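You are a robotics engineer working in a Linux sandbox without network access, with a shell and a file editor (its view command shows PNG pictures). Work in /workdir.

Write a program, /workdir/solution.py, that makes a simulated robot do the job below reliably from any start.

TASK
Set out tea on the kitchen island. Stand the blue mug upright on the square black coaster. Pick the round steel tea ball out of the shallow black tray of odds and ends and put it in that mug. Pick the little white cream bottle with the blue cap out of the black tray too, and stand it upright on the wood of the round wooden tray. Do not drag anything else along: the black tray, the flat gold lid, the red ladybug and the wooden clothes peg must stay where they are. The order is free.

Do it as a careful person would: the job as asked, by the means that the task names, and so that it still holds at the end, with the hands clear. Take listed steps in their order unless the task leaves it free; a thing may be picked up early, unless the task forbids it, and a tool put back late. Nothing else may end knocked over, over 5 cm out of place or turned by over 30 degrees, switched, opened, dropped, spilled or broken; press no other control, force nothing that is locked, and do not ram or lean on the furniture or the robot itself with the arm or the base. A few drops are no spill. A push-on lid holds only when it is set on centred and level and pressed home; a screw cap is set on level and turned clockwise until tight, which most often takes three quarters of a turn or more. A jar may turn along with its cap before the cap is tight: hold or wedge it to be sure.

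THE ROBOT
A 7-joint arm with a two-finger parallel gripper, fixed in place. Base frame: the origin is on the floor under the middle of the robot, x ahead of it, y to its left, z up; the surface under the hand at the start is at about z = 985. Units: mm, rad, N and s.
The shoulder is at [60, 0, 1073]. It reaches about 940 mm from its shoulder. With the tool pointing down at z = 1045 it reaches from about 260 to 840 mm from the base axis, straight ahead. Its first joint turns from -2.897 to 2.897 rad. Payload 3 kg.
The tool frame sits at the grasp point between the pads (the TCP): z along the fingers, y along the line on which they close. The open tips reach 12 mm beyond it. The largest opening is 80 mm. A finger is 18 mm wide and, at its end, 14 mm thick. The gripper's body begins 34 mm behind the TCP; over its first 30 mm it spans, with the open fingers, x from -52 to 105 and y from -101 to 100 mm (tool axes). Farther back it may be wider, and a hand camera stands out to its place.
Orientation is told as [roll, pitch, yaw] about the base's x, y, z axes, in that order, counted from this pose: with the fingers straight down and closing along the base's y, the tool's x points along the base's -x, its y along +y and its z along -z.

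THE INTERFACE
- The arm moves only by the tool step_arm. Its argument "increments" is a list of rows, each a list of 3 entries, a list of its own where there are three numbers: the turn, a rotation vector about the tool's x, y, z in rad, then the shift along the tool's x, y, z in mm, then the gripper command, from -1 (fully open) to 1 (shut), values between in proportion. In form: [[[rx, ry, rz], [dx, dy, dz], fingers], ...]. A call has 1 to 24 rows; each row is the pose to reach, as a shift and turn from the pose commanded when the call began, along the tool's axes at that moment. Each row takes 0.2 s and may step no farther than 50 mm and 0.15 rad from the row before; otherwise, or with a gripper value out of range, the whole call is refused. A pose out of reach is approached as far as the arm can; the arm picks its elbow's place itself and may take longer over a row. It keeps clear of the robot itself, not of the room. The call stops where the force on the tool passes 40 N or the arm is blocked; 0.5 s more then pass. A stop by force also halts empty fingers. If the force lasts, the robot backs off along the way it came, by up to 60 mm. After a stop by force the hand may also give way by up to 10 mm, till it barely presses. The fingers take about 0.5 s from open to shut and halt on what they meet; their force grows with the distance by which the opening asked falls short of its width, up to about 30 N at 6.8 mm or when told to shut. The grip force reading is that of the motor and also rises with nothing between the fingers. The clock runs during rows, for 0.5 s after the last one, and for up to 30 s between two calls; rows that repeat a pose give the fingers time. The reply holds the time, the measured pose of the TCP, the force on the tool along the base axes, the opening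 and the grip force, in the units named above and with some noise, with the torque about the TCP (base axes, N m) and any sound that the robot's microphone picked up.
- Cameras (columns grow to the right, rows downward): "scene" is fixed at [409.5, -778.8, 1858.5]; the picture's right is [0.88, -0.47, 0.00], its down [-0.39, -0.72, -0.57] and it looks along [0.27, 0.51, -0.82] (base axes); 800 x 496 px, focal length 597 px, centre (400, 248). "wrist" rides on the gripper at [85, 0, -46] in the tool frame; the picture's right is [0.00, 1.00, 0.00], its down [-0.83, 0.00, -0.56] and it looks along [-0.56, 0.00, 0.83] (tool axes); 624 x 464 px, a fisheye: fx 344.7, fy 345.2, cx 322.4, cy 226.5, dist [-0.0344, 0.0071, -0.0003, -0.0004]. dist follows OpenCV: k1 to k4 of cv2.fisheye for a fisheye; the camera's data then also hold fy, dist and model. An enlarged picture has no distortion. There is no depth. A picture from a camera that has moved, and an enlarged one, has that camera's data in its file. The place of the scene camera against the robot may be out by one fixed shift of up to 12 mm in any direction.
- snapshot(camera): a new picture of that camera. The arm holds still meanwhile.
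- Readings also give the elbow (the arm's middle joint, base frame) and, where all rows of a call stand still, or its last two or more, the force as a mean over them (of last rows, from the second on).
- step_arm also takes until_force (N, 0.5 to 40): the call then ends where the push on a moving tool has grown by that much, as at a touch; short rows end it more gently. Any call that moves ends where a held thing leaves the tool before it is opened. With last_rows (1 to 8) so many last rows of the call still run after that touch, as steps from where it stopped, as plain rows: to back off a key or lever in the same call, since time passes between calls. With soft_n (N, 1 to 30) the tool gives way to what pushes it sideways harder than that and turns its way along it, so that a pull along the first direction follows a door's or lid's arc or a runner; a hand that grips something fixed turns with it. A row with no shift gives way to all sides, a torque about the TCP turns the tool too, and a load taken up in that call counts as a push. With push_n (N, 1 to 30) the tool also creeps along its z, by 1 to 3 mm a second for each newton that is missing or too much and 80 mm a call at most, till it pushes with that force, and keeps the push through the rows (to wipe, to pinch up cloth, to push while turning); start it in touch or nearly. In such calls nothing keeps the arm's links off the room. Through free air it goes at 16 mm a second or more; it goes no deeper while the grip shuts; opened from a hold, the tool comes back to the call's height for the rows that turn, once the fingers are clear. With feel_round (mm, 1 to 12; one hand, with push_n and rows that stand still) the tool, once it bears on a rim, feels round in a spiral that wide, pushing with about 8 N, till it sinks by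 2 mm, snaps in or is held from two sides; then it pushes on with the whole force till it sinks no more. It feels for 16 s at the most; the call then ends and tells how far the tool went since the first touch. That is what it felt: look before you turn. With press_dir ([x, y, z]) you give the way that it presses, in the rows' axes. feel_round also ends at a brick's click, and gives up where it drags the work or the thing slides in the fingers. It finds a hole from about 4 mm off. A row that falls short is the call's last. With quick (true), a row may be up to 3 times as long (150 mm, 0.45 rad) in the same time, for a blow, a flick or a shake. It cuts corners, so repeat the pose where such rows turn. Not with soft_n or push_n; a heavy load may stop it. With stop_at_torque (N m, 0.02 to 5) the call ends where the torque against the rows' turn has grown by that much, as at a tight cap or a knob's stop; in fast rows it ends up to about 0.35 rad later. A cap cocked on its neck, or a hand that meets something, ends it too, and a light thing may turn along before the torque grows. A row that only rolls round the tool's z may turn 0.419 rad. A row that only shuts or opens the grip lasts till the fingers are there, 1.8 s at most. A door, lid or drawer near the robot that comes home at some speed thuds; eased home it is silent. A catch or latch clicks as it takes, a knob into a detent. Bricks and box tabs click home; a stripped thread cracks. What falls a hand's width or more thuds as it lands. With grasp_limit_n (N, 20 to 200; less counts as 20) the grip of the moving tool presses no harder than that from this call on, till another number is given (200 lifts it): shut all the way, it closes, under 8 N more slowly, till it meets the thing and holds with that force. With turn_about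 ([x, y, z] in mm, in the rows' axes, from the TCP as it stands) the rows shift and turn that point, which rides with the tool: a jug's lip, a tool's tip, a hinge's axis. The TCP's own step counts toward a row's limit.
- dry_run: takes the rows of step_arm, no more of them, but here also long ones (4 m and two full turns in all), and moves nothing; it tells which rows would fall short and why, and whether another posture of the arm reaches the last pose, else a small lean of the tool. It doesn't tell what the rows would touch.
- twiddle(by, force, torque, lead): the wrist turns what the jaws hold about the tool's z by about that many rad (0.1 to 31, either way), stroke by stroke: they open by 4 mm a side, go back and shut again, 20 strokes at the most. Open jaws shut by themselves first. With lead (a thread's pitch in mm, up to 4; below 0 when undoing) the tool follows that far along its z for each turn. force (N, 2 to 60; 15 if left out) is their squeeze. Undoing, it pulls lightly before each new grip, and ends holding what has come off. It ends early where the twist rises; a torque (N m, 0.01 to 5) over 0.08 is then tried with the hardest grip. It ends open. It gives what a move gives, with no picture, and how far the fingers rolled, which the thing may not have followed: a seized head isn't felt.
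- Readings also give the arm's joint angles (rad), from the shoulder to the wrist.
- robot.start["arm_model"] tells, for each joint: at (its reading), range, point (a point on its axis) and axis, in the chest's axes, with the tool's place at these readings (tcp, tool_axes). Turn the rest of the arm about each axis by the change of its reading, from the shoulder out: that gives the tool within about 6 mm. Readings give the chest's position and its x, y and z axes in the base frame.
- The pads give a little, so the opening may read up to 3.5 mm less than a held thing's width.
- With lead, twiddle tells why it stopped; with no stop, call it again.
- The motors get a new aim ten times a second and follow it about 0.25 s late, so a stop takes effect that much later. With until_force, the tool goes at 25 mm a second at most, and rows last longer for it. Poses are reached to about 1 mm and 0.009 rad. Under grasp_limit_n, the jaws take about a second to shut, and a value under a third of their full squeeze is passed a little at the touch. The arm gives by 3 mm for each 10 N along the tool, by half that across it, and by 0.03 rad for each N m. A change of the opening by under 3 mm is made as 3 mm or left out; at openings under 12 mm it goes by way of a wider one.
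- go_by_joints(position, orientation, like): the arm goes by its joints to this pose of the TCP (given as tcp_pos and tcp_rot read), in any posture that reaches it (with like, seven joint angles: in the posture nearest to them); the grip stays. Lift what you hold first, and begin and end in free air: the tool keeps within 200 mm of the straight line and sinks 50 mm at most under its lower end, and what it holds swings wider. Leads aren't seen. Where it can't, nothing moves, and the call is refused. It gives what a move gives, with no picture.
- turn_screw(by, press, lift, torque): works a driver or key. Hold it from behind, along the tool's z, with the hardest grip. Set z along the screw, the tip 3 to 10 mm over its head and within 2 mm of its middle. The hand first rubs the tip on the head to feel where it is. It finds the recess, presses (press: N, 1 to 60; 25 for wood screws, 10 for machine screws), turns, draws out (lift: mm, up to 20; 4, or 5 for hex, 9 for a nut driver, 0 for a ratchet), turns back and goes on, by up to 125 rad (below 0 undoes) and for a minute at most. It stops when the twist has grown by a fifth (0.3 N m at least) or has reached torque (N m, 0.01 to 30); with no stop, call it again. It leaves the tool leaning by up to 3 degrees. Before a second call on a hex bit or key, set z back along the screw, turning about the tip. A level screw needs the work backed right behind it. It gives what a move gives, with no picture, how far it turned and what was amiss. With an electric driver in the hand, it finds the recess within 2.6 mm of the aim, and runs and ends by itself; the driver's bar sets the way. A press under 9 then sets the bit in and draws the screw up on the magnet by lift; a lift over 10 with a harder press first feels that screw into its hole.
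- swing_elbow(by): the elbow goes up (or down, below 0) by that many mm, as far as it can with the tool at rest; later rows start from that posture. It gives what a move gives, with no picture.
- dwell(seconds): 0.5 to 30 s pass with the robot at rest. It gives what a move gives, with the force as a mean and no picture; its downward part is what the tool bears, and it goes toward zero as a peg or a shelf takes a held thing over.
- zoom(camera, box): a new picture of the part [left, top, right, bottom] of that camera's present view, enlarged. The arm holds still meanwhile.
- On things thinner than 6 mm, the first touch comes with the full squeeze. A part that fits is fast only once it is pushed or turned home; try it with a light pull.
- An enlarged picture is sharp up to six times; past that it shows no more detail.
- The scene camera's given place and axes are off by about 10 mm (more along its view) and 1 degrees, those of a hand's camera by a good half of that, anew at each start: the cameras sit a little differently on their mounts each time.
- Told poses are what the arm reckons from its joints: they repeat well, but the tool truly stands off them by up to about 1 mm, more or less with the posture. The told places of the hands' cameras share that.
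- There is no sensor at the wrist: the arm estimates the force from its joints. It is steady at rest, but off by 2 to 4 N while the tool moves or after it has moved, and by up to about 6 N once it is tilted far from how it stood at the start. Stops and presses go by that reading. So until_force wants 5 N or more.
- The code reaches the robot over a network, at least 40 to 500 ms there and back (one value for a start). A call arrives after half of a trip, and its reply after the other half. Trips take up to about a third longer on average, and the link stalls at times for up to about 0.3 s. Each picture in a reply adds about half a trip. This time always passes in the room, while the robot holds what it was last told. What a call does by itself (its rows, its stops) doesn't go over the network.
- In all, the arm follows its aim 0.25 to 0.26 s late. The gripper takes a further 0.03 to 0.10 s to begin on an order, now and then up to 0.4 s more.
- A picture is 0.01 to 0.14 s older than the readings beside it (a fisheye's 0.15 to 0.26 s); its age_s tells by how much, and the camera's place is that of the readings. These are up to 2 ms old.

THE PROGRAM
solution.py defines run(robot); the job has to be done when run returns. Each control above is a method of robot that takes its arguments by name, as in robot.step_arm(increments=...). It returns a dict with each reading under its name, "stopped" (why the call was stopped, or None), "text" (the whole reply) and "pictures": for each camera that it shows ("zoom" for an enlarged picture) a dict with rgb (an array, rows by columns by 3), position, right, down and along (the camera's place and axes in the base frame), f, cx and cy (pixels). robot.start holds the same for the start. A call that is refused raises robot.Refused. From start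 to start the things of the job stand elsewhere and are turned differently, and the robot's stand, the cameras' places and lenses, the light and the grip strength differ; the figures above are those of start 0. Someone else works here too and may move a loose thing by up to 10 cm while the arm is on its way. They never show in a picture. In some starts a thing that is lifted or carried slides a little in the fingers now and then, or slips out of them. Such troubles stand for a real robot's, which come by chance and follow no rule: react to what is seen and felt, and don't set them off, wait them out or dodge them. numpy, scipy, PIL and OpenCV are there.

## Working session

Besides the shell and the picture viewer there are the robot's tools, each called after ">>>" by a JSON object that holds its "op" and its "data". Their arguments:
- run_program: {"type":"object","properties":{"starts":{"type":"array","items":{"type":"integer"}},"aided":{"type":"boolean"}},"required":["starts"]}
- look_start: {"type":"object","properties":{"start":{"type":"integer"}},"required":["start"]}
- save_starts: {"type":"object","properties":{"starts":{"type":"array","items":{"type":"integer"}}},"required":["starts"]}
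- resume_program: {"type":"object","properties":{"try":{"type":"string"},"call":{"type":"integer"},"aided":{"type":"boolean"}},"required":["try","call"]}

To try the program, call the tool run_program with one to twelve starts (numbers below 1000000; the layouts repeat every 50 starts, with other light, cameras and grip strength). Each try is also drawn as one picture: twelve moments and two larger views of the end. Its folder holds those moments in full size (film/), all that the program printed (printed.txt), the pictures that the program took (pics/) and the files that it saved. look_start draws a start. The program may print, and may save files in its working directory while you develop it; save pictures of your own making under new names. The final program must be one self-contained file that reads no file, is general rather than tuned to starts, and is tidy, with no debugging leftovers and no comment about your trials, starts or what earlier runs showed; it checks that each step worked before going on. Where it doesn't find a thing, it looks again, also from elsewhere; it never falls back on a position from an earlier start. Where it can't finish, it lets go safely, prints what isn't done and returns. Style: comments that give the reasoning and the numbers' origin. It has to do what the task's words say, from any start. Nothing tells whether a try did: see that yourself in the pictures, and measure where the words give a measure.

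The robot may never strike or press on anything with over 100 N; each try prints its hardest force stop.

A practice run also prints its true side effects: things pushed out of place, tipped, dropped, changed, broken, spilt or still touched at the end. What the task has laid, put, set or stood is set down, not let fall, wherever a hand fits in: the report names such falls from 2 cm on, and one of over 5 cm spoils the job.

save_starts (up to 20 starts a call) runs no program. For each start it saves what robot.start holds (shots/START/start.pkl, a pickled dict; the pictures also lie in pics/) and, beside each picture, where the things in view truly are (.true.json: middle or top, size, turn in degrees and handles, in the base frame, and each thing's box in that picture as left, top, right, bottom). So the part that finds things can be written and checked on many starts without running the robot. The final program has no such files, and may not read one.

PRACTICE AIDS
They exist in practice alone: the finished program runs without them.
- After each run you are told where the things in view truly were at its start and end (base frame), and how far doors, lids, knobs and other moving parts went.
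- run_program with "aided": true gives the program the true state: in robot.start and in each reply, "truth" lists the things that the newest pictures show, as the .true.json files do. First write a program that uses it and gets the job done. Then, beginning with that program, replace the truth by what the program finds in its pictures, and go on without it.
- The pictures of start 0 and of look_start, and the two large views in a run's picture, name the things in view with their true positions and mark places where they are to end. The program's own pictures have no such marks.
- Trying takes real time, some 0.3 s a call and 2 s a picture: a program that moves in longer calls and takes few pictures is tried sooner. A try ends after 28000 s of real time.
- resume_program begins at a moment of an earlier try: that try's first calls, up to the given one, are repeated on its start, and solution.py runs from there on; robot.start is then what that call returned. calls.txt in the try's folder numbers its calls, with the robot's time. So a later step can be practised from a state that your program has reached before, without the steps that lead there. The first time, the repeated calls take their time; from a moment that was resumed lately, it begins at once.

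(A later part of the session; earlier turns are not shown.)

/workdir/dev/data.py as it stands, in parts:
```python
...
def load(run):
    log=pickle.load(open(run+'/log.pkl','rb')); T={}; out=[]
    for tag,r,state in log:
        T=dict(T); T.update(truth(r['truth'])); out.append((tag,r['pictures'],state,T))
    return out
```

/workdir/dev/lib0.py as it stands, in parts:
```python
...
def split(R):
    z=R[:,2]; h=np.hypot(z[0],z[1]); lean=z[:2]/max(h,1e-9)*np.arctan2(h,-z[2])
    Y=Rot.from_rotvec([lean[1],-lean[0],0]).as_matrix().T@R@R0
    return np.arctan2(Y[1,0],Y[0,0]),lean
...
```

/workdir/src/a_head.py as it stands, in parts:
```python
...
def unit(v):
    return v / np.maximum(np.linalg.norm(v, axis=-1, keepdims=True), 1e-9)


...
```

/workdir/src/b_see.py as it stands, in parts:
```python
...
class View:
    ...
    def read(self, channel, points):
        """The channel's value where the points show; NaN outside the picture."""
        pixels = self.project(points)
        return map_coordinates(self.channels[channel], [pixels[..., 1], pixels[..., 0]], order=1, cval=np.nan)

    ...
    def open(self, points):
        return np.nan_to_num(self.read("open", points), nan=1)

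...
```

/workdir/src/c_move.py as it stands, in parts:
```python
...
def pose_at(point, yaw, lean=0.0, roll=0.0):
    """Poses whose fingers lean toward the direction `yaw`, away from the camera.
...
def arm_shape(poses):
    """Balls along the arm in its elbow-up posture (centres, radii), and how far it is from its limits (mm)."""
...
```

```bash
cd /workdir; cut -c1-420 runs/024_start119/out.txt | tail -40; tail -12 runs/024_start119/calls.txt | cut -c1-200
```

```text
    arm [583.5, -252.1, 1096.1] w 17.8 F [0.3, 0.3, 0.3] 
REL #10 bottle lifted lean -0 w 17.8 [-1.  0. -1.] tilt 1
REL #11 bottle hover lean -0 w 17.8 [-0.  1. -1.] tilt 1
    arm [511.7, 179.2, 1123.3] w 17.8 F [-0.7, -1.0, 1.2] stopped in row 11: the force on the tool changed by as much 
    arm [511.7, 178.1, 1123.5] w 17.8 F [-0.7, -1.3, -0.7] stopped in row 3: the force on the tool changed by as much a
    arm [511.8, 179.1, 1123.3] w 45.5 F [0.0, -1.2, -0.4] 
   ~ bottle [-72. 430.  27.] z 1016.0 tilt 0
#12 look_at<locate<bottle_is_set [ 522.  236. 1259.] [ 0. 30. 80.] t 92.8
    find bottle 1.00 err [0.1 0.8 0. ] 
#13 look_at<locate<locate_mug [ 824. -259. 1199.] [ -0.  30. 140.] t 98.3
    find mug 1.00 err [-0.1 -0.5  0. ] 
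    handle 2.0
#14 look_at<locate<ball_is_in [ 455. -225. 1136.] [  0.  30. 140.] t 101.8
    find ball 0.95 err [-0.1 -0.   0. ] 
#15 confirm<put_ball_in<achieve [ 500. -263. 1070.] [  0.  -0. -10.] t 109.9
    find ball 0.72 err [ 0.7  0.4 -0. ] 
    arm [500.0, -263.0, 1016.1] w 40.0 F [2.6, 0.9, -0.8] 
REL #16 ball lifted lean -0 w 40.0 [-0. -0.  0.] tilt 1
   ~ ball [394. -58. 110.] z 1099.0 tilt 40
#17 put_ball_in<achieve<run [ 889. -320. 1124.] [ -0. -40. -20.] t 120.9
    find mug 0.80 err [-2.4  1.   0. ] 
    arm [890.5, -318.7, 1080.0] w 40.0 F [4.6, -1.8, 1.9] stopped in row 18: the force on the tool changed by as much 
    arm [890.5, -318.6, 1079.9] w 40.0 F [4.1, -1.9, 1.2] stopped in row 4: the force on the tool changed by as much a
    arm [890.7, -318.7, 1082.1] w 42.9 F [3.5, -1.2, 2.5] 
    arm [890.6, -318.6, 1081.6] w 25.9 F [3.0, -0.9, 1.3] 
   ~ ball [  -6.    3. -110.] z 989.0 tilt 63
#18 look_at<locate<locate_mug [ 820. -257. 1200.] [  0.  30. 140.] t 142.6
    find mug 1.00 err [-0.5 -0.8  0. ] 
    handle 2.0
#19 look_at<locate<set_mug [ 552.   34. 1149.] [  0.  30. 180.] t 148.2
    find coaster 1.00 err [0.2 1.2 0. ] 
#20 look_at<locate<locate_mug [ 813. -273. 1201.] [ -0.  30. 150.] t 154.0
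    find mug 1.00 err [-0.4 -0.2  0. ] 
    handle 2.0
    TEXT time_s: 161.3 | tcp_pos: [736.2, -237.3, 1139.5] | tcp_rot: [-0.006, 0.124, 0.754] | ft_force: [1.0, -0.4, -0.4] | wrist_torque: [0.07, 0.12, 0.08] | gripper_width: 25.9 | finger_force: 0.1 | joint angles: [-2.855, -1.086, 1.621, 0.904, 1.023, 1.838, -1.447] | elbow: [352.9, 1.0, 1217.0] | out of reach, approached as far as the arm can: row 24 (row 24: joint 1 at its end (1 is at the shoulder); short by 4.0 
Trouble: the arm fell short of its aim
    TEXT time_s: 162.1 | tcp_pos: [733.3, -235.6, 1149.3] | tcp_rot: [-0.006, 0.124, 0.754] | ft_force: [-0.9, 1.4, -0.9] | wrist_torque: [-0.2, -0.07, 0.03] | gripper_width: 25.9 | finger_force: 0.0 | joint angles: [-2.857, -1.073, 1.618, 0.895, 1.016, 1.852, -1.445] | elbow: [350.9, 0.0, 1220.0] | out of reach, approached as far as the arm can: row 1 (row 1: joint 1 at its end (1 is at the shoulder); short by 5.0 m
Stopping: the arm fell short of its aim
Not done: the mug on the coaster.
cpu 34 mount [ 7.0000e+00 -2.6500e-01 -1.7137e+01  4.0000e-03 -4.0000e-03  4.0000e-03]
58 142.7 s snapshot
59 144.8 s swing_elbow
60 148.2 s step_arm
61 148.2 s snapshot
62 150.7 s swing_elbow
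63 154.0 s step_arm
64 154.1 s snapshot
65 155.6 s swing_elbow
66 161.3 s step_arm
67 162.1 s step_arm
68 162.9 s swing_elbow
69 166.0 s step_arm
```

```bash
cd /workdir; python - <<'E'
import pickle, numpy as np
np.set_printoptions(suppress=True, linewidth=200)
m=pickle.load(open('runs/024_start119/moves.pkl','rb'))
print(m[0][2].keys())
for p0,k,r in m:
    print(r['time_s'], np.round(r['tcp_pos']), np.degrees(r['tcp_rot']).round(), r.get('joint_angles', r.get('joint angles')), np.round(r['elbow']), len(k['increments']))
E
grep -n swing runs/024_start119/calls.txt | head -30
python - <<'E'
import pickle
s=pickle.load(open('/workdir/shots/0/start.pkl','rb'))
print(s['arm_model'])
print(s.keys())
E
```

```text
dict_keys(['stopped', 'text', 'time_s', 'tcp_pos', 'tcp_rot', 'ft_force', 'wrist_torque', 'gripper_width', 'finger_force', 'joint angles', 'elbow', "joints allow a turn about the tool's z of", 'chest position', 'chest axes'])
18.0 [ 390. -321. 1253.] [   0.   29. -125.] [-1.075, -0.222, 0.08, 1.873, 0.482, 1.684, 1.185] [  71.   -6. 1399.] 24
19.1 [ 395. -320. 1251.] [  -0.   30. -130.] [-1.138, -0.241, 0.131, 1.906, 0.531, 1.648, 1.246] [  71.    1. 1399.] 3
25.3 [ 504. -263. 1227.] [ -0.   0. -40.] [-0.852, -0.15, 0.291, 1.833, 0.042, 1.452, 0.131] [  98.   -8. 1397.] 21
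29.8 [ 522. -225. 1222.] [-0. 10. 50.] [-0.684, -0.124, 0.274, 1.813, -0.136, 1.496, -1.272] [ 105.   -8. 1396.] 18
34.1 [ 490. -253. 1227.] [  0.   0. 140.] [-0.642, -0.197, 0.099, 1.888, 0.019, 1.447, -2.99] [  80.   -5. 1399.] 18
39.5 [ 616. -109. 1379.] [  0. -20.  70.] [-0.506, 0.171, 0.208, 1.084, 0.328, 1.857, -1.424] [ 185.  -50. 1371.] 17
44.4 [ 612.   24. 1385.] [ -0. -10.  80.] [-0.302, 0.15, 0.323, 1.072, 0.127, 1.89, -1.337] [ 187.  -12. 1374.] 7
48.6 [ 611.   19. 1369.] [ 0. -0. 80.] [-0.25, 0.152, 0.333, 1.094, -0.047, 1.904, -1.333] [ 188.   -5. 1373.] 5
55.8 [ 816. -278. 1201.] [  0.  30. 140.] [-0.534, 0.6, 0.344, 1.072, -0.461, 1.04, -2.59] [ 283. -100. 1290.] 17
58.9 [ 538. -214. 1231.] [ -0.  30. 140.] [-0.721, -0.408, 0.293, 2.241, -0.028, 0.789, -2.848] [  36.   53. 1394.] 10
66.8 [ 576. -246. 1162.] [-0.  5.  9.] [-0.894, 0.086, 0.489, 1.723, -0.094, 1.419, -0.538] [ 153.  -54. 1382.] 24
68.7 [ 584. -252. 1147.] [  0.   0. -20.] [-0.883, 0.068, 0.447, 1.796, -0.028, 1.285, -0.079] [ 148.  -51. 1383.] 7
72.9 [ 583. -252. 1096.] [  0.   0. -20.] [-0.873, 0.091, 0.436, 1.899, -0.04, 1.161, -0.072] [ 153.  -56. 1381.] 17
74.4 [ 584. -252. 1096.] [  0.   0. -20.] [-0.873, 0.091, 0.436, 1.899, -0.038, 1.162, -0.073] [ 153.  -56. 1381.] 3
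76.0 [ 583. -251. 1140.] [  0.   0. -20.] [-0.866, 0.066, 0.429, 1.815, -0.026, 1.267, -0.08] [ 148.  -51. 1383.] 5
79.5 [ 511.  178. 1152.] [ -0.   0. -20.] [-0.553, -0.361, 0.82, 2.112, 0.271, 1.292, 0.499] [  41.   82. 1388.] 14
82.4 [ 512.  179. 1123.] [  0.   0. -20.] [-0.55, -0.342, 0.838, 2.173, 0.269, 1.216, 0.517] [  46.   81. 1389.] 14
83.4 [ 512.  179. 1126.] [ -0.   0. -20.] [-0.548, -0.344, 0.836, 2.166, 0.267, 1.223, 0.517] [  45.   81. 1389.] 2
84.5 [ 512.  178. 1124.] [ -0.   0. -20.] [-0.546, -0.342, 0.834, 2.173, 0.267, 1.216, 0.515] [  46.   80. 1389.] 6
85.8 [ 512.  179. 1123.] [ -0.   0. -20.] [-0.546, -0.34, 0.836, 2.171, 0.265, 1.216, 0.517] [  46.   80. 1389.] 3
87.4 [ 511.  179. 1183.] [ -0.  -0. -20.] [-0.536, -0.36, 0.787, 2.039, 0.255, 1.368, 0.518] [  41.   79. 1389.] 5
92.8 [ 522.  236. 1259.] [ 0. 30. 80.] [-0.201, 0.218, 0.974, 1.398, -0.524, 2.03, -0.738] [ 185.   44. 1371.] 23
98.3 [ 824. -259. 1199.] [ -0.  30. 140.] [-0.592, 0.63, 0.49, 1.059, -0.571, 1.068, -2.527] [ 285. -104. 1286.] 20
101.8 [ 455. -225. 1136.] [  0.  30. 140.] [-0.789, -0.592, 0.288, 2.637, 0.117, 0.559, -3.032] [  -1.   95. 1379.] 12
108.1 [ 494. -257. 1080.] [-0.  5. 12.] [-1.457, -0.169, 0.902, 2.154, 0.084, 1.152, -0.817] [ 124.   10. 1393.] 24
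109.9 [ 500. -263. 1070.] [  0.  -0. -10.] [-1.524, -0.176, 0.946, 2.187, 0.171, 1.066, -0.494] [ 126.   11. 1393.] 6
114.6 [ 500. -263. 1016.] [ -0.   0. -10.] [-1.517, -0.072, 0.97, 2.267, 0.07, 0.915, -0.419] [ 129.  -20. 1392.] 19
115.9 [ 500. -263. 1016.] [ -0.   0. -10.] [-1.515, -0.072, 0.969, 2.267, 0.07, 0.915, -0.417] [ 129.  -20. 1392.] 3
117.5 [ 500. -263. 1058.] [  0.   0. -10.] [-1.559, -0.159, 0.988, 2.201, 0.157, 1.042, -0.483] [ 129.    6. 1392.] 5
120.9 [ 889. -320. 1124.] [ -0. -40. -20.] [-0.661, 0.958, 0.611, 0.841, -0.623, 0.763, 0.197] [ 324. -145. 1200.] 13
125.3 [ 890. -319. 1080.] [ -0. -40. -20.] [-0.674, 0.969, 0.578, 0.934, -0.635, 0.663, 0.232] [ 322. -151. 1195.] 23
126.2 [ 891. -319. 1084.] [ -0. -40. -20.] [-0.672, 0.967, 0.579, 0.927, -0.634, 0.67, 0.229] [ 322. -151. 1195.] 2
127.5 [ 890. -319. 1080.] [  0. -40. -20.] [-0.674, 0.97, 0.579, 0.932, -0.627, 0.663, 0.227] [ 322. -152. 1195.] 9
128.5 [ 891. -319. 1082.] [  0. -40. -20.] [-0.674, 0.969, 0.581, 0.927, -0.625, 0.667, 0.227] [ 322. -151. 1195.] 2
129.8 [ 891. -319. 1082.] [  0. -40. -20.] [-0.672, 0.969, 0.579, 0.927, -0.627, 0.667, 0.227] [ 323. -151. 1195.] 3
131.2 [ 891. -319. 1082.] [ -0. -40. -20.] [-0.67, 0.969, 0.578, 0.927, -0.628, 0.668, 0.227] [ 323. -151. 1195.] 3
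132.5 [ 890. -317. 1124.] [  0. -40. -20.] [-0.649, 0.956, 0.59, 0.838, -0.59, 0.761, 0.187] [ 325. -143. 1199.] 4
138.3 [ 727. -239. 1186.] [ 0.  1. 74.] [-0.81, 0.735, 0.92, 0.913, -0.588, 1.714, -1.412] [ 279. -135. 1274.] 24
142.6 [ 820. -257. 1200.] [  0.  30. 140.] [-0.855, 0.764, 1.005, 1.07, -0.97, 1.185, -2.405] [ 277. -143. 1271.] 19
148.2 [ 552.   34. 1149.] [  0.  30. 180.] [-2.063, 0.726, 2.262, 2.44, -0.908, 0.841, -2.435] [  36. -180. 1344.] 13
154.0 [ 813. -273. 1201.] [ -0.  30. 150.] [-2.857, -0.745, 2.128, 1.141, 0.658, 1.026, -3.229] [ 316.    2. 1276.] 13
161.3 [ 736. -237. 1140.] [-0.  7. 43.] [-2.855, -1.086, 1.621, 0.904, 1.023, 1.838, -1.447] [ 353.    1. 1217.] 24
162.1 [ 733. -236. 1149.] [-0.  7. 43.] [-2.857, -1.073, 1.618, 0.895, 1.016, 1.852, -1.445] [ 351.    0. 1220.] 4
166.0 [ 429. -157. 1273.] [ 0.  0. 40.] [-1.929, -1.028, 0.803, 1.957, 0.719, 1.934, -1.836] [ 200.  205. 1285.] 12
59:59 144.8 s swing_elbow
62:62 150.7 s swing_elbow
65:65 155.6 s swing_elbow
68:68 162.9 s swing_elbow
{'at': [0.21485, -0.3002, -0.85486, 1.56172, -0.22969, 1.77814, -0.6641], 'range': [[-2.86234, 2.86234], [-1.72788, 1.72788], [-2.86234, 2.86234], [0.10472, 3.03687], [-2.86234, 2.86234], [-0.57596, 3.12414], [-3.64774, 2.07694]], 'point': [[60.0, 0.0, 0.0], [60.0, 0.0, 0.0], [-31.3, -19.9, 301.9], [32.5, -69.7, 317.9], [304.1, -306.4, 474.4], [304.1, -306.4, 474.4], [373.1, -360.5, 367.1]], 'axis': [[0.0, 0.0, 1.0], [-0.2131, 0.977, 0.0], [-0.2888, -0.063, 0.9553], [0.5643, 0.7948, 0.2231], [0.7707, -0.6041, 0.2028], [0.6169, 0.787, 0.0001], [-0.0024, 0.002, -1.0]], 'slides': [False, False, False, False, False, False, False], 'tcp': [372.8, -360.3, 267.1], 'tool_axes': [[-1.0, 0.0006, 0.0024], [0.0006, 1.0, 0.002], [-0.0024, 0.002, -1.0]]}
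dict_keys(['stopped', 'text', 'time_s', 'tcp_pos', 'tcp_rot', 'ft_force', 'wrist_torque', 'gripper_width', 'finger_force', 'joint angles', 'elbow', 'chest position', 'chest axes', 'pictures', 'arm_model'])
```

```bash
cd /workdir; cat dev/t_q.py; cat src/a_head.py; cat dev/sim.py
```

```text
import sys,glob,re; sys.argv=['x']
exec(open('sim.py').read().split("class FakeArm")[0])
for d in sorted(glob.glob('/workdir/runs/01[89]_*')):
    M=pickle.load(open(d+'/moves.pkl','rb')); E=[]
    for p,k,r in M:
        ro,pi,ya=r['tcp_rot']; P=pose_at(r['tcp_pos'],ya,-pi,ro); e=arm_shape(P[None])[0][0,-1]-r['elbow']; E.append((np.linalg.norm(e),e[2],r['time_s'],apart(P,SHOULDER),r['joint angles'][1]))
    E=np.array(E); i=E[:,0].argmax(); print(d[-11:],'max err %.0f dz %.0f t %.0f dist %.0f q2 %.1f'%tuple(E[i]),'n>100:',(E[:,0]>100).sum(),'max dz %.0f'%E[:,1].max(), 'dz>20',(E[:,1]>20).sum(),'of',len(E))
"""Set out tea: the bottle onto the wooden tray, the tea ball into the mug, the mug onto the coaster.

The bottle goes first, because it stands in the hand's way over the ball. The ball goes in while the mug is
still on the island, because the flowers hang over the coaster. Things are found by fitting their outlines to
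the pictures, and each is looked at again just before it is touched and after it has been left.

Units are mm, rad and N, in the base frame.
A place is [x, y, z of the thing's foot, turn]. A pose of the tool is [x, y, z, roll, pitch, yaw].
"""
from collections import namedtuple
from contextlib import suppress

import cv2
import numpy as np
from scipy.ndimage import map_coordinates
from scipy.spatial.transform import Rotation

# The island's height is given with the task; the other measures are those of the things themselves.
ISLAND = 985.0
TRAY_FLOOR, TRAY_RIM = ISLAND + 4, ISLAND + 25
TRAY_SIZE = np.array([213.0, 122.0])        # along the inner edge of the rim
WOOD, WOOD_RADIUS = ISLAND + 31, 165.0
COASTER_SIDE, COASTER_THICKNESS = 90.0, 8.0
MUG_RADIUS, MUG_HEIGHT, MUG_FLOOR = 40.0, 92.0, 6.0
HANDLE = np.array([(52, 77), (62, 77), (70, 69), (73, 52), (70, 35), (60, 27)], float)  # (out from axis, up)
BOTTLE_RADIUS, BOTTLE_HEIGHT = 17.0, 125.0
BALL_RADIUS = 20.0

UP = np.array([0.0, 0.0, 1.0])


class Trouble(Exception):
    """A step did not go as planned; the job looks again and starts that step anew."""


class Stuck(Trouble):
    """A step has no way, or its thing is not to be seen: it has to wait till the other steps are done."""


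def unit(v):
    return v / np.maximum(np.linalg.norm(v, axis=-1, keepdims=True), 1e-9)


def dot(a, b):
    return (a * b).sum(-1, keepdims=True)


def wrap(angle):
    return (angle + np.pi) % (2 * np.pi) - np.pi


def heading(angle):
    return np.stack([np.cos(angle), np.sin(angle), np.zeros_like(angle)], -1)


def circle(count):
    return np.arange(count) * 2 * np.pi / count


def apart(a, b):
    """Distance in the plan view."""
    return np.linalg.norm(a[..., :2] - b[..., :2], axis=-1)


def combinations(*choices):
    return [grid.ravel() for grid in np.meshgrid(*choices, indexing="ij")]


def patch(centre, radius, step):
    """Grid points [x, y] that fill a circle."""
    ticks = step * np.arange(-int(radius / step), int(radius / step) + 1)
    points = np.stack(combinations(ticks, ticks), 1)
    return centre[:2] + points[np.hypot(*points.T) <= radius]


def around(place, radius, step):
    """Copies of a place or pose, moved to the points of a patch round it."""
    points = patch(place, radius, step)
    return np.c_[points, np.tile(place[2:], (len(points), 1))]


"""Kinematic dry test of the planning on true / synthetic layouts."""
import sys,pickle,time,numpy as np
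src=''.join(open(f'/workdir/src/{f}.py').read() for f in('a_head','b_see','c_move','d_job'))
exec(src)
L=pickle.load(open('/workdir/dev/layouts.pkl','rb'))
def rot(a): return np.array([[np.cos(a),-np.sin(a)],[np.sin(a),np.cos(a)]])
def complete(T):
    T={k:v.copy() for k,v in T.items()}; w=T['wood']
    T['vase']=np.r_[w[:2]+rot(w[3])@[70,-5],WOOD,0]; T['candle']=np.r_[w[:2]+rot(w[3])@[-30,40],WOOD,0]
    for n,z in(('wood',ISLAND),('tray',ISLAND),('mug',ISLAND),('coaster',WOOD),('bottle',TRAY_FLOOR),('ball',TRAY_FLOOR)): T[n][2]=z
    return T
def synth(seed):
    g=np.random.default_rng(seed); side=g.choice(3)
    while True:
        T=complete(L[int(g.choice([0,1,2,3,8,9]))]); a=T['wood'][3]+np.radians(4); w=T['wood'][:2].copy()
        for k in T:
            if k!='tcp': T[k][:2]=rot(-a)@(T[k][:2]-w); T[k][3]-=a
        T['mug']=np.r_[g.uniform(-30,330),g.uniform(-620,-290),ISLAND,g.uniform(-3.14,3.14)]
        base,face=[((g.uniform(-790,-507),g.uniform(-600,-100)),0),((g.uniform(-350,350),g.uniform(-950,-840)),90),((g.uniform(600,780),g.uniform(-600,-100)),180)][side]
        f=np.radians(face+g.choice([-45,0,45]))
        for k in T:
            if k!='tcp': T[k][:2]=rot(-f)@(T[k][:2]-base); T[k][3]-=f
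        d={k:np.hypot(T[k][0]-60,T[k][1]) for k in T}; b={k:np.arctan2(T[k][1],T[k][0]-60) for k in T}
        if 330<d['tray']<800 and d['wood']<900 and 300<d['mug']<915 and max(abs(b[k]) for k in('tray','wood','mug'))<1.62 and apart(T['mug'],T['tray'])>190 and apart(T['mug'],T['wood'])>290:
            T['tcp']=np.r_[SHOULDER[:2]+450*unit(T['tray'][:2]-SHOULDER[:2]),1400]; return T
class FakeArm:
    def __init__(s,p): s.pose=pose_at(p,0.); s.opening=80; s.dist=0
    def raise_elbow(s): pass
    def move(s,*goals,step=0):
        for g in goals: s.dist+=length(s.pose,g); s.pose=g
def trial(T):
    j=Job.__new__(Job); j.arm=FakeArm(T['tcp']); j.at={k:v.copy() for k,v in T.items() if k not in('tcp','peg')}; j.vase_doubt=0; j.held=None; j.load=NOTHING; j.snapshot=lambda:None
    out={}; stage='start'
    def take(name,p,balls,lift): j.held,j.load=name,in_hand(balls,p); j.arm.pose=shifted(p,LIFT*UP); j.arm.opening=0
    def leave(p): j.held,j.load=None,NOTHING; j.arm.pose=backed_off(p)
    try:
        j.vase_doubt=90; keep=j.at; j.at={n:keep[n] for n in('lid','vase','mug')}; ahead=np.arctan2(*(j.middle('lid')-SHOULDER)[1::-1])
        stage='survey'; j.look_at(j.middle('lid'),340,ahead-np.pi/2)
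        for q,sl in enumerate((.4,.1,.4)): j.look_at(T['tray'][:3]+50*UP,250,ahead+q*np.pi/2,sl)
        j.at.update({n:keep[n] for n in('tray','bottle')}); stage='vase'; j.look_at(j.middle('vase'),430,None,.9,but=['vase']); out['vz']=j.arm.pose[2]; j.at=keep; j.vase_doubt=0
        for _ in range(2): stage='wood'; j.look_at(T['wood'][:3]+40*UP,340,j.arm.pose[5]+1.3,.45)
        for n in('mug','bottle'): stage='look '+n; j.look_at(j.middle(n),210,but=[n])
        stage='plan bottle'; pick,put=j.plan_bottle(); j.arm.opening=56; out.update(turn=np.degrees(abs(pick[5]-put[5])),bl=-np.degrees(pick[4]),r=apart(put,T['wood']),broom=room(put[None],j.obstacles('bottle'),fingers(56))[0])
        stage='to bottle'; j.travel(shifted(pick,50*UP)); take('bottle',pick,bottle_balls(j.at['bottle']),45)
        stage='carry bottle'; j.travel(shifted(put,HOVER*UP)); leave(put); j.at['bottle']=np.r_[put[:2],WOOD,0]
        def ball():
            nonlocal stage
            for n in('mug','ball'): stage='look2 '+n; j.look_at(j.middle(n),210,but=[n])
            stage='over mug'; j.over_mug()
            stage='plan ball'; pick,j.arm.opening=j.plan_ball(); j.travel(shifted(pick,-55*tool_axes(pick)[:,2])); take('ball',pick,np.array([[*j.middle('ball'),22]]),45)
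            stage='over mug'; os,ea=j.over_mug(); o=os[np.argmax(ea-8*j.turning(os))]; out['bturn']=np.degrees(abs(o[5]-pick[5])); j.travel(o); out['ol']=-np.degrees(o[4]); j.held,j.load=None,NOTHING
        j.look_at(j.middle('bottle'),210,but=['bottle'])
        try: ball()
        except Stuck: out['late']=1
        for n in('mug','coaster','mug'): stage='look3 '+n; j.look_at(j.middle(n),210,but=[n])
        stage='plan mug'; pick,put=j.plan_mug(); j.arm.opening=26; out.update(ml=-np.degrees(pick[4]),mroom=min(room(np.array([pick,put]),j.obstacles('mug'),fingers(26))))
        stage='to mug'; j.travel(backed_off(pick)); take('mug',pick,mug_balls(j.at['mug']),35)
        stage='carry mug'; j.arm.pose=shifted(pick,SKIM*UP); d0=j.arm.dist; j.skim_to_wood(put); out.update(skim=j.arm.dist-d0,left=apart(j.arm.pose,put)); w=route(j.arm.pose,shifted(put,SKIM*UP),j.obstacles('mug'),j.burden(),True); out['top']=max(p[2] for p in w)-pick[2] if w else -1; j.travel(shifted(put,SKIM*UP)); leave(put); j.at['mug']=np.r_[T['coaster'][:2],WOOD+8,T['mug'][3]+put[5]-pick[5]]
        for n in('mug','bottle'): stage='look4 '+n; j.look_at(j.middle(n),210,but=[n])
        stage='look coaster'; j.look_at(j.middle('coaster'),280,j.arm.pose[5],0.6,but=['mug'])
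        if 'late' in out: ball()
        stage='withdraw'; j.withdraw()
        stage='ok'
    except Trouble as t: stage+=': '+str(t)
    out['path']=j.arm.dist
    return stage,out
def one(s):
    T=complete(L[s]) if s<20 else synth(s); t=time.process_time(); st,o=trial(T)
    return s,st,'%d %s yaw %.0f d co %.0f mug %.0f %s cpu %.1f'%(s,st,np.degrees(wrap(T['wood'][3])),apart(T['coaster'],SHOULDER),apart(T['mug'],SHOULDER),' '.join('%s %.0f'%kv for kv in o.items()),time.process_time()-t)
if __name__=='__main__':
    from multiprocessing import Pool
    with Pool() as p: R=p.map(one,range(int(sys.argv[1]),int(sys.argv[2])),1)
    for s,st,l in R:
        if st!='ok' or 'late' in l or len(R)<25: print(l)
    print(sum(r[1]=='ok' for r in R),'of',len(R))
```

```bash
cd /workdir; cat > dev/t_q2.py <<'E'
import sys,glob,re; A=sys.argv[1:]; sys.argv=['x']
exec(open('/workdir/dev/sim.py').read().split("class FakeArm")[0])
for d in sorted(sum([glob.glob('/workdir/runs/%s_*'%a) for a in A],[])):
    try: M=pickle.load(open(d+'/moves.pkl','rb'))
    except Exception: continue
    Q=np.array([r['joint angles'] for p,k,r in M]); E=[]
    for p,k,r in M:
        ro,pi,ya=r['tcp_rot']; P=pose_at(r['tcp_pos'],ya,-pi,ro); e=arm_shape(P[None])[0][0,-1]-r['elbow']; E.append((np.linalg.norm(e),e[2]))
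    E=np.array(E); sw=open(d+'/calls.txt').read().count('swing')
    print(d[14:], 'swings',sw,'q1 %.1f..%.1f q3 %.1f..%.1f q2 %.1f..%.1f q5 %.1f..%.1f'%(Q[:,0].min(),Q[:,0].max(),Q[:,2].min(),Q[:,2].max(),Q[:,1].min(),Q[:,1].max(),Q[:,4].min(),Q[:,4].max()),'elbow err max %.0f dz %.0f'%tuple(E.max(0)))
E
python dev/t_q2.py 018 019 023 024
```

```text
018_start15 swings 1 q1 0.9..2.2 q3 -1.2..-0.2 q2 -0.6..0.5 q5 -0.9..0.7 elbow err max 156 dz 38
018_start16 swings 1 q1 -1.4..1.3 q3 -0.6..2.4 q2 -0.8..0.8 q5 -1.1..0.7 elbow err max 203 dz 52
018_start18 swings 1 q1 -0.2..0.8 q3 -0.5..0.2 q2 -0.7..0.9 q5 -0.6..0.9 elbow err max 42 dz 12
018_start3 swings 1 q1 0.7..2.1 q3 -0.8..0.3 q2 -0.6..0.8 q5 -0.6..0.7 elbow err max 89 dz 16
018_start59 swings 1 q1 0.5..2.3 q3 -1.2..0.3 q2 -0.8..0.9 q5 -0.9..0.8 elbow err max 150 dz 28
018_start66 swings 1 q1 -0.1..1.1 q3 -0.6..0.9 q2 -0.8..0.6 q5 -0.8..0.6 elbow err max 117 dz 20
019_start50 swings 1 q1 -1.0..0.2 q3 -0.7..0.1 q2 -0.5..0.8 q5 -0.6..0.6 elbow err max 65 dz 16
019_start51 swings 1 q1 -0.3..1.7 q3 -1.0..0.5 q2 -0.6..0.9 q5 -0.7..0.8 elbow err max 116 dz 25
019_start52 swings 1 q1 0.6..2.3 q3 -1.3..-0.1 q2 -1.0..0.5 q5 -0.9..0.7 elbow err max 202 dz 59
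019_start54 swings 1 q1 -0.2..2.8 q3 -2.4..0.1 q2 -0.7..1.4 q5 -1.0..1.7 elbow err max 394 dz 194
019_start56 swings 1 q1 1.2..2.4 q3 -1.5..0.0 q2 -1.2..0.4 q5 -0.9..0.8 elbow err max 348 dz 131
019_start58 swings 1 q1 -0.2..1.2 q3 -0.1..1.3 q2 -0.7..0.6 q5 -0.9..0.6 elbow err max 184 dz 43
019_start60 swings 1 q1 -0.1..1.5 q3 -0.2..1.5 q2 -0.5..0.9 q5 -1.1..0.6 elbow err max 118 dz 46
019_start61 swings 1 q1 -0.2..1.2 q3 -0.7..0.5 q2 -0.7..0.5 q5 -0.7..0.6 elbow err max 64 dz 9
019_start62 swings 1 q1 -0.7..2.6 q3 -2.5..0.3 q2 -0.7..1.0 q5 -0.7..0.9 elbow err max 205 dz 70
019_start63 swings 1 q1 0.1..1.3 q3 -1.0..0.7 q2 -0.5..0.9 q5 -0.7..0.8 elbow err max 77 dz 24
019_start69 swings 1 q1 -0.5..0.5 q3 -0.7..0.6 q2 -0.6..0.9 q5 -0.5..0.8 elbow err max 78 dz 8
019_start9 swings 1 q1 0.5..2.3 q3 -1.2..0.2 q2 -0.8..0.9 q5 -0.9..0.8 elbow err max 139 dz 25
023_start15 swings 0 q1 0.6..2.0 q3 -0.7..0.8 q2 -1.0..0.5 q5 -0.8..0.7 elbow err max 122 dz 12
023_start16 swings 1 q1 0.0..1.0 q3 -0.5..0.7 q2 -0.8..0.6 q5 -0.8..0.7 elbow err max 166 dz 37
023_start54 swings 2 q1 -0.2..2.3 q3 -2.0..0.1 q2 -0.6..0.9 q5 -0.7..1.0 elbow err max 144 dz 32
023_start58 swings 0 q1 -0.0..1.2 q3 -0.1..0.7 q2 -0.6..0.4 q5 -0.7..0.6 elbow err max 62 dz 6
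023_start60 swings 0 q1 0.6..1.5 q3 -0.2..0.3 q2 -0.5..0.9 q5 -0.6..0.5 elbow err max 22 dz 4
023_start63 swings 0 q1 0.1..1.1 q3 -0.3..0.6 q2 -0.5..0.7 q5 -0.6..0.6 elbow err max 41 dz 3
024_start100 swings 0 q1 -1.1..-0.2 q3 -0.1..0.7 q2 -0.6..0.7 q5 -0.6..0.5 elbow err max 101 dz 13
024_start101 swings 0 q1 -0.2..1.2 q3 -0.5..0.6 q2 -0.6..0.8 q5 -0.6..0.6 elbow err max 59 dz 5
024_start103 swings 2 q1 -0.1..1.6 q3 -1.1..1.1 q2 -0.7..0.7 q5 -0.9..1.1 elbow err max 120 dz 20
024_start105 swings 0 q1 0.4..2.0 q3 -0.6..0.9 q2 -0.6..0.7 q5 -0.8..0.7 elbow err max 63 dz 7
024_start107 swings 2 q1 -0.6..0.8 q3 -0.7..0.9 q2 -0.8..0.5 q5 -0.5..0.6 elbow err max 187 dz 43
024_start109 swings 1 q1 -0.3..1.5 q3 -0.4..0.9 q2 -0.8..0.9 q5 -0.7..0.6 elbow err max 96 dz 18
024_start110 swings 0 q1 0.8..1.5 q3 -0.3..0.4 q2 -0.5..0.9 q5 -0.5..0.5 elbow err max 32 dz 2
024_start112 swings 2 q1 -0.3..0.8 q3 -0.8..0.4 q2 -0.8..0.8 q5 -0.7..0.5 elbow err max 155 dz 32
024_start114 swings 9 q1 -2.3..1.7 q3 -0.7..2.6 q2 -0.9..1.1 q5 -1.0..0.5 elbow err max 278 dz 89
024_start116 swings 3 q1 -0.5..1.2 q3 -0.2..1.0 q2 -0.9..0.7 q5 -0.8..0.8 elbow err max 152 dz 30
024_start117 swings 2 q1 -0.2..0.6 q3 -0.6..0.4 q2 -0.8..0.8 q5 -0.7..0.5 elbow err max 129 dz 21
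024_start119 swings 4 q1 -2.9..-0.2 q3 0.1..2.3 q2 -1.1..1.0 q5 -1.0..1.0 elbow err max 291 dz 107
```

```bash
cd /workdir; cat > src/x3.py <<'E'


def experiment(robot):
    def show(tag, r):
        print(tag, r['time_s'], r['tcp_pos'], r['tcp_rot'], r['joint angles'], r['elbow'], '|', r['text'].split('\n')[-3:][0][:200] if False else [l for l in r['text'].split('\n') if not l.startswith(('time', 'tcp', 'ft_', 'wrist', 'grip', 'finger', 'joint', 'elbow', 'chest'))])
    r = robot.start; show('start', r)
    p, o = r['tcp_pos'], r['tcp_rot']
    r = robot.swing_elbow(by=200); show('swing200', r)
    r = robot.swing_elbow(by=200); show('swing200', r)
    q = list(r['joint angles']); b = float(np.arctan2(p[1], p[0]-60))
    like = [b, 0.5, 0, q[3], 0, q[5], q[6]]
    r = robot.go_by_joints(position=p, orientation=o, like=like); show('joints', r)
    r = robot.swing_elbow(by=200); show('swing200', r)
    r = robot.swing_elbow(by=-40); show('swing-40', r)
    r = robot.swing_elbow(by=20); show('swing20', r)
    r = robot.swing_elbow(by=20); show('swing20', r)
    r = robot.swing_elbow(by=20); show('swing20', r)
E
cat src/a_head.py src/x3.py > solution.py; cat >> solution.py <<'E'
def run(robot): experiment(robot)
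E
ls runs | tail -3
```

```text
024_start116
024_start117
024_start119
```

>>> {"op": "resume_program", "data": {"try": "024_start119", "call": 58}}

```text
start 119: the program ran to its end; ended at 154 s after 8 calls; force stops 0; side effects: none; picture: runs/025_start119/film.png
truly, at the start (base frame, mm): mug middle [884.0, -335.0, 1031.0], turned -125.0 degrees; slate coaster middle [646.0, 33.0, 1020.0], turned 16.0 degrees; tea ball middle [500.0, -263.0, 1009.0], turned 0.0 degrees; miniature bottle middle [583.0, -253.0, 1051.0], turned 0.0 degrees; wooden turntable tray middle [631.0, 138.0, 1002.0], turned -4.0 degrees; canning lid middle [438.0, -263.0, 990.0], turned 0.0 degrees; ladybug magnet middle [540.0, -235.0, 998.0], turned 0.0 degrees; clothes peg middle [555.0, -303.0, 994.0], turned 0.0 degrees; black drip tray middle [500.0, -263.0, 997.0], turned 0.0 degrees
truly, at the end (base frame, mm): mug middle [884.0, -335.0, 1031.0], turned -125.0 degrees; slate coaster middle [646.0, 33.0, 1020.0], turned 16.0 degrees; tea ball middle [888.0, -318.0, 1009.0], turned 19.0 degrees; miniature bottle middle [511.0, 177.0, 1078.0], turned 0.0 degrees; wooden turntable tray middle [631.0, 138.0, 1002.0], turned -4.0 degrees; canning lid middle [438.0, -263.0, 990.0], turned 0.0 degrees; ladybug magnet middle [540.0, -235.0, 998.0], turned 0.0 degrees; clothes peg middle [555.0, -303.0, 994.0], turned 0.0 degrees; black drip tray middle [500.0, -263.0, 997.0], turned 0.0 degrees; dried flower bunch middle [701.0, 128.0, 1182.0], turned -4.0 degrees; orange vase middle [701.0, 128.0, 1107.0], turned -4.0 degrees
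truly, parts that move: right island drawer slides from 0 (shut) to 360 (open) mm: 0 at the start, 0 to 0 on the way, 0 at the end
start 142.7 [819.8, -256.9, 1200.2] [0.001, 0.531, 2.449] [-0.855, 0.764, 1.005, 1.07, -0.972, 1.185, -2.403] [276.9, -143.0, 1271.0] | ['taken']
swing200 144.6 [819.8, -256.8, 1200.1] [0.0, 0.531, 2.447] [-0.855, 0.763, 1.005, 1.072, -0.972, 1.183, -2.403] [276.9, -143.0, 1271.0] | ['out of reach, approached as far as the arm can: row 1']
swing200 146.3 [820.1, -257.3, 1200.4] [0.0, 0.526, 2.449] [-0.459, 0.576, 0.262, 1.101, -0.412, 1.021, -2.587] [284.3, -86.9, 1295.0] | ['out of reach, approached as far as the arm can: row 1']
joints 147.7 [819.8, -257.1, 1200.4] [-0.002, 0.531, 2.449] [-0.166, 0.56, -0.188, 1.126, -0.113, 0.97, -2.709] [291.0, -53.9, 1298.1] | []
swing200 148.6 [819.8, -256.9, 1200.4] [0.0, 0.531, 2.449] [-0.164, 0.56, -0.187, 1.124, -0.117, 0.972, -2.707] [290.8, -54.0, 1297.1] | ['out of reach, approached as far as the arm can: row 1']
swing-40 150.5 [819.8, -256.4, 1200.4] [-0.002, 0.531, 2.451] [0.351, 0.831, -1.14, 1.096, 0.681, 1.075, -3.028] [327.1, 17.9, 1261.0] | []
swing20 151.6 [819.7, -256.9, 1200.5] [0.0, 0.532, 2.449] [0.281, 0.74, -0.953, 1.108, 0.49, 1.026, -2.962] [317.1, 4.0, 1274.1] | []
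swing20 152.9 [819.7, -257.2, 1200.4] [0.0, 0.532, 2.449] [0.086, 0.618, -0.581, 1.124, 0.168, 0.976, -2.829] [302.1, -25.0, 1291.0] | []
swing20 154.0 [819.8, -257.1, 1200.3] [0.0, 0.532, 2.449] [-0.068, 0.574, -0.337, 1.127, -0.014, 0.967, -2.751] [295.1, -43.2, 1296.0] | []
```

```bash
cd /workdir; cat > dev/t_q3.py <<'E'
import sys,glob,re; sys.argv=['x']
exec(open('/workdir/dev/sim.py').read().split("class FakeArm")[0])
from scipy.optimize import least_squares
am=pickle.load(open('/workdir/shots/0/start.pkl','rb'))['arm_model']
P,A,Q0=np.array(am['point']),unit(np.array(am['axis'])),np.array(am['at'])
def fk(q):
    p=np.array(am['tcp']); R=np.array(am['tool_axes']).T
    for i in range(6,-1,-1):
        r=Rotation.from_rotvec(A[i]*(q[i]-Q0[i])).as_matrix(); p=P[i]+r@(p-P[i]); R=r@R
    return p,R
def near(q,like):
    p,R=fk(q)
    def f(x):
        a,B=fk(x); return np.r_[(a-p)*1,Rotation.from_matrix(B@R.T).as_rotvec()*300,(x-like)]
    return least_squares(f,like).x
rows=[]
for d in sorted(glob.glob('/workdir/runs/02[34]_*')+glob.glob('/workdir/runs/019_*')):
    M=pickle.load(open(d+'/moves.pkl','rb')); last=None
    for p0,k,r in M:
        q=np.array(r['joint angles'])
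        if 0.6<abs(q[2])<1.57 and (last is None or np.abs(q-last).max()>.4):
            last=q; out=[]
            for cap in (0.5,9):
                like=q.copy(); s=np.clip(q[2],-cap,cap); like[0]+=s*np.cos(q[1]); like[2]-=s; like[4]+=s*np.sin(q[1])
                x=near(q,like); p,R=fk(q); dv=np.array([fk(q+t*(x-q))[0]-p for t in np.linspace(0,1,9)])
                out+= [x[2],np.linalg.norm(dv,axis=1).max(),dv[:,2].min()]
            rows.append([q[1],q[2]]+out)
R=np.array(rows); np.set_printoptions(suppress=True,precision=2,linewidth=150)
print(len(R)); print(R[np.argsort(-np.abs(R[:,1]))][::4]); print(R.max(0),R.min(0))
E
OMP_NUM_THREADS=1 python dev/t_q3.py
```

```text
229
[[  0.48  -1.56  -1.04  15.39 -13.75   0.09  69.02 -63.25]
 [  0.62   1.42   0.97  13.17 -10.15  -0.12  92.19 -80.46]
 [  0.15   1.33   0.82   6.75  -6.7   -0.02  21.68 -21.51]
 [  0.19  -1.27  -0.77   8.    -7.93   0.01  25.79 -25.64]
 [  0.64   1.24   0.75  12.63  -9.98  -0.09  67.35 -59.25]
 [  0.06  -1.19  -0.68   2.05  -1.94   0.02   6.06  -5.7 ]
 [  0.29   1.16   0.61   8.18  -7.1   -0.1   28.34 -25.  ]
 [  0.68   1.1    0.59  10.21  -8.5   -0.1   44.52 -41.02]
 [  0.61   1.08   0.55   9.29  -7.56  -0.12  38.36 -34.53]
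 [  0.21   1.07   0.55   6.43  -6.11  -0.04  19.1  -18.26]
 [  0.7    1.03   0.52  10.02  -8.28  -0.08  39.76 -36.28]
 [  0.42   1.01   0.48   9.76  -8.13  -0.09  32.14 -28.11]
 [  0.58   1.     0.48  10.45  -9.87  -0.08  35.33 -34.37]
 [  0.07   0.98   0.48   1.96  -1.95  -0.01   5.19  -5.15]
 [  0.57   0.97   0.45  10.2   -9.68  -0.08  32.63 -31.79]
 [  0.56   0.96   0.43  10.08  -9.58  -0.08  31.52 -30.72]
 [  0.87  -0.95  -0.5   11.48 -10.35  -0.04  41.32 -39.82]
 [ -0.65  -0.94  -0.69   9.95   0.    -0.31  34.83   0.  ]
 [  0.55   0.93   0.4    9.83  -9.38  -0.07  29.1  -28.4 ]
 [  0.55   0.92   0.39   9.74  -9.31  -0.07  28.38 -27.71]
 [  0.18   0.91   0.39   4.7   -4.48  -0.04  11.75 -11.26]
 [ -0.09   0.9    0.42   2.28  -0.     0.02   5.42  -0.  ]
 [  0.61   0.89   0.35   9.12  -8.12  -0.08  26.41 -24.84]
 [ -0.76  -0.88  -0.62   8.19   0.    -0.3   25.34   0.  ]
 [  0.3    0.87   0.38   7.94  -7.67  -0.    19.6  -19.1 ]
 [  0.28  -0.85  -0.36   7.38  -7.17   0.    17.75 -17.36]
 [ -0.4    0.85   0.42   6.68   0.     0.09  15.99   0.  ]
 [  0.52   0.84   0.3    9.04  -8.71  -0.07  22.49 -22.02]
 [ -0.03  -0.83  -0.34   0.81   0.    -0.01   1.78   0.  ]
 [  0.51   0.81   0.28   8.84  -8.54  -0.06  20.89 -20.47]
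 [  0.08   0.8    0.29   2.1   -2.01  -0.01   4.42  -4.25]
 [  0.19  -0.8   -0.26   4.34  -3.72   0.06   9.36  -8.14]
 [  0.16   0.78   0.26   3.67  -3.51  -0.03   7.61  -7.31]
 [ -0.24   0.77   0.31   4.65   0.     0.05   9.38   0.  ]
 [  0.15   0.77   0.25   3.52  -3.36  -0.03   7.1   -6.82]
 [  0.16   0.75   0.23   3.53  -3.38  -0.03   6.88  -6.62]
 [  0.21   0.74   0.22   4.6   -4.38  -0.04   8.98  -8.61]
 [ -0.38  -0.73  -0.3    6.21   0.    -0.09  11.75   0.  ]
 [ -0.37   0.73   0.31   5.19   0.     0.1    9.61  -0.  ]
 [  0.38   0.72   0.18   6.77  -6.24  -0.07  12.98 -12.17]
 [  0.29   0.72   0.19   5.95  -5.73  -0.04  11.08 -10.75]
 [ -1.23  -0.71  -0.68   1.88   0.    -0.65   5.11   0.  ]
 [  0.56   0.7    0.21  10.38  -9.7    0.01  19.46 -18.53]
 [  0.05   0.69   0.19   1.13  -1.12  -0.01   1.96  -1.94]
 [  0.26  -0.68  -0.14   5.37  -4.7    0.06   9.31  -8.26]
 [  0.1    0.68   0.17   2.5   -2.42  -0.01   4.21  -4.09]
 [  0.05   0.68   0.17   1.12  -1.11  -0.01   1.86  -1.85]
 [  0.91   0.67   0.25  10.21  -8.8    0.1   17.8  -15.94]
 [  0.55   0.66   0.12   8.12  -7.7   -0.05  13.57 -13.09]
 [  0.15   0.65   0.12   2.59  -2.39  -0.03   4.05  -3.75]
 [  0.48  -0.64  -0.15   9.21  -8.9   -0.01  14.48 -14.08]
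 [  0.47   0.63   0.1    7.6   -7.44  -0.05  11.72 -11.53]
 [ -0.09   0.62   0.13   1.9    0.     0.01   2.77   0.  ]
 [  0.13   0.62   0.1    2.71  -2.58  -0.02   3.92  -3.75]
 [  0.02   0.61   0.11   0.37  -0.37  -0.     0.53  -0.53]
 [  0.96   0.61   0.18   9.65  -8.5    0.08  14.19 -12.84]
 [ -0.06   0.61   0.12   1.22  -0.     0.01   1.7   -0.  ]
 [  0.46   0.6    0.06   7.41  -7.27  -0.05  10.42 -10.26]]
[ 0.96  1.49  1.01 20.16  0.    0.67 92.19  0.  ] [ -1.23  -1.56  -1.04   0.37 -19.73  -0.65   0.53 -80.46]
```

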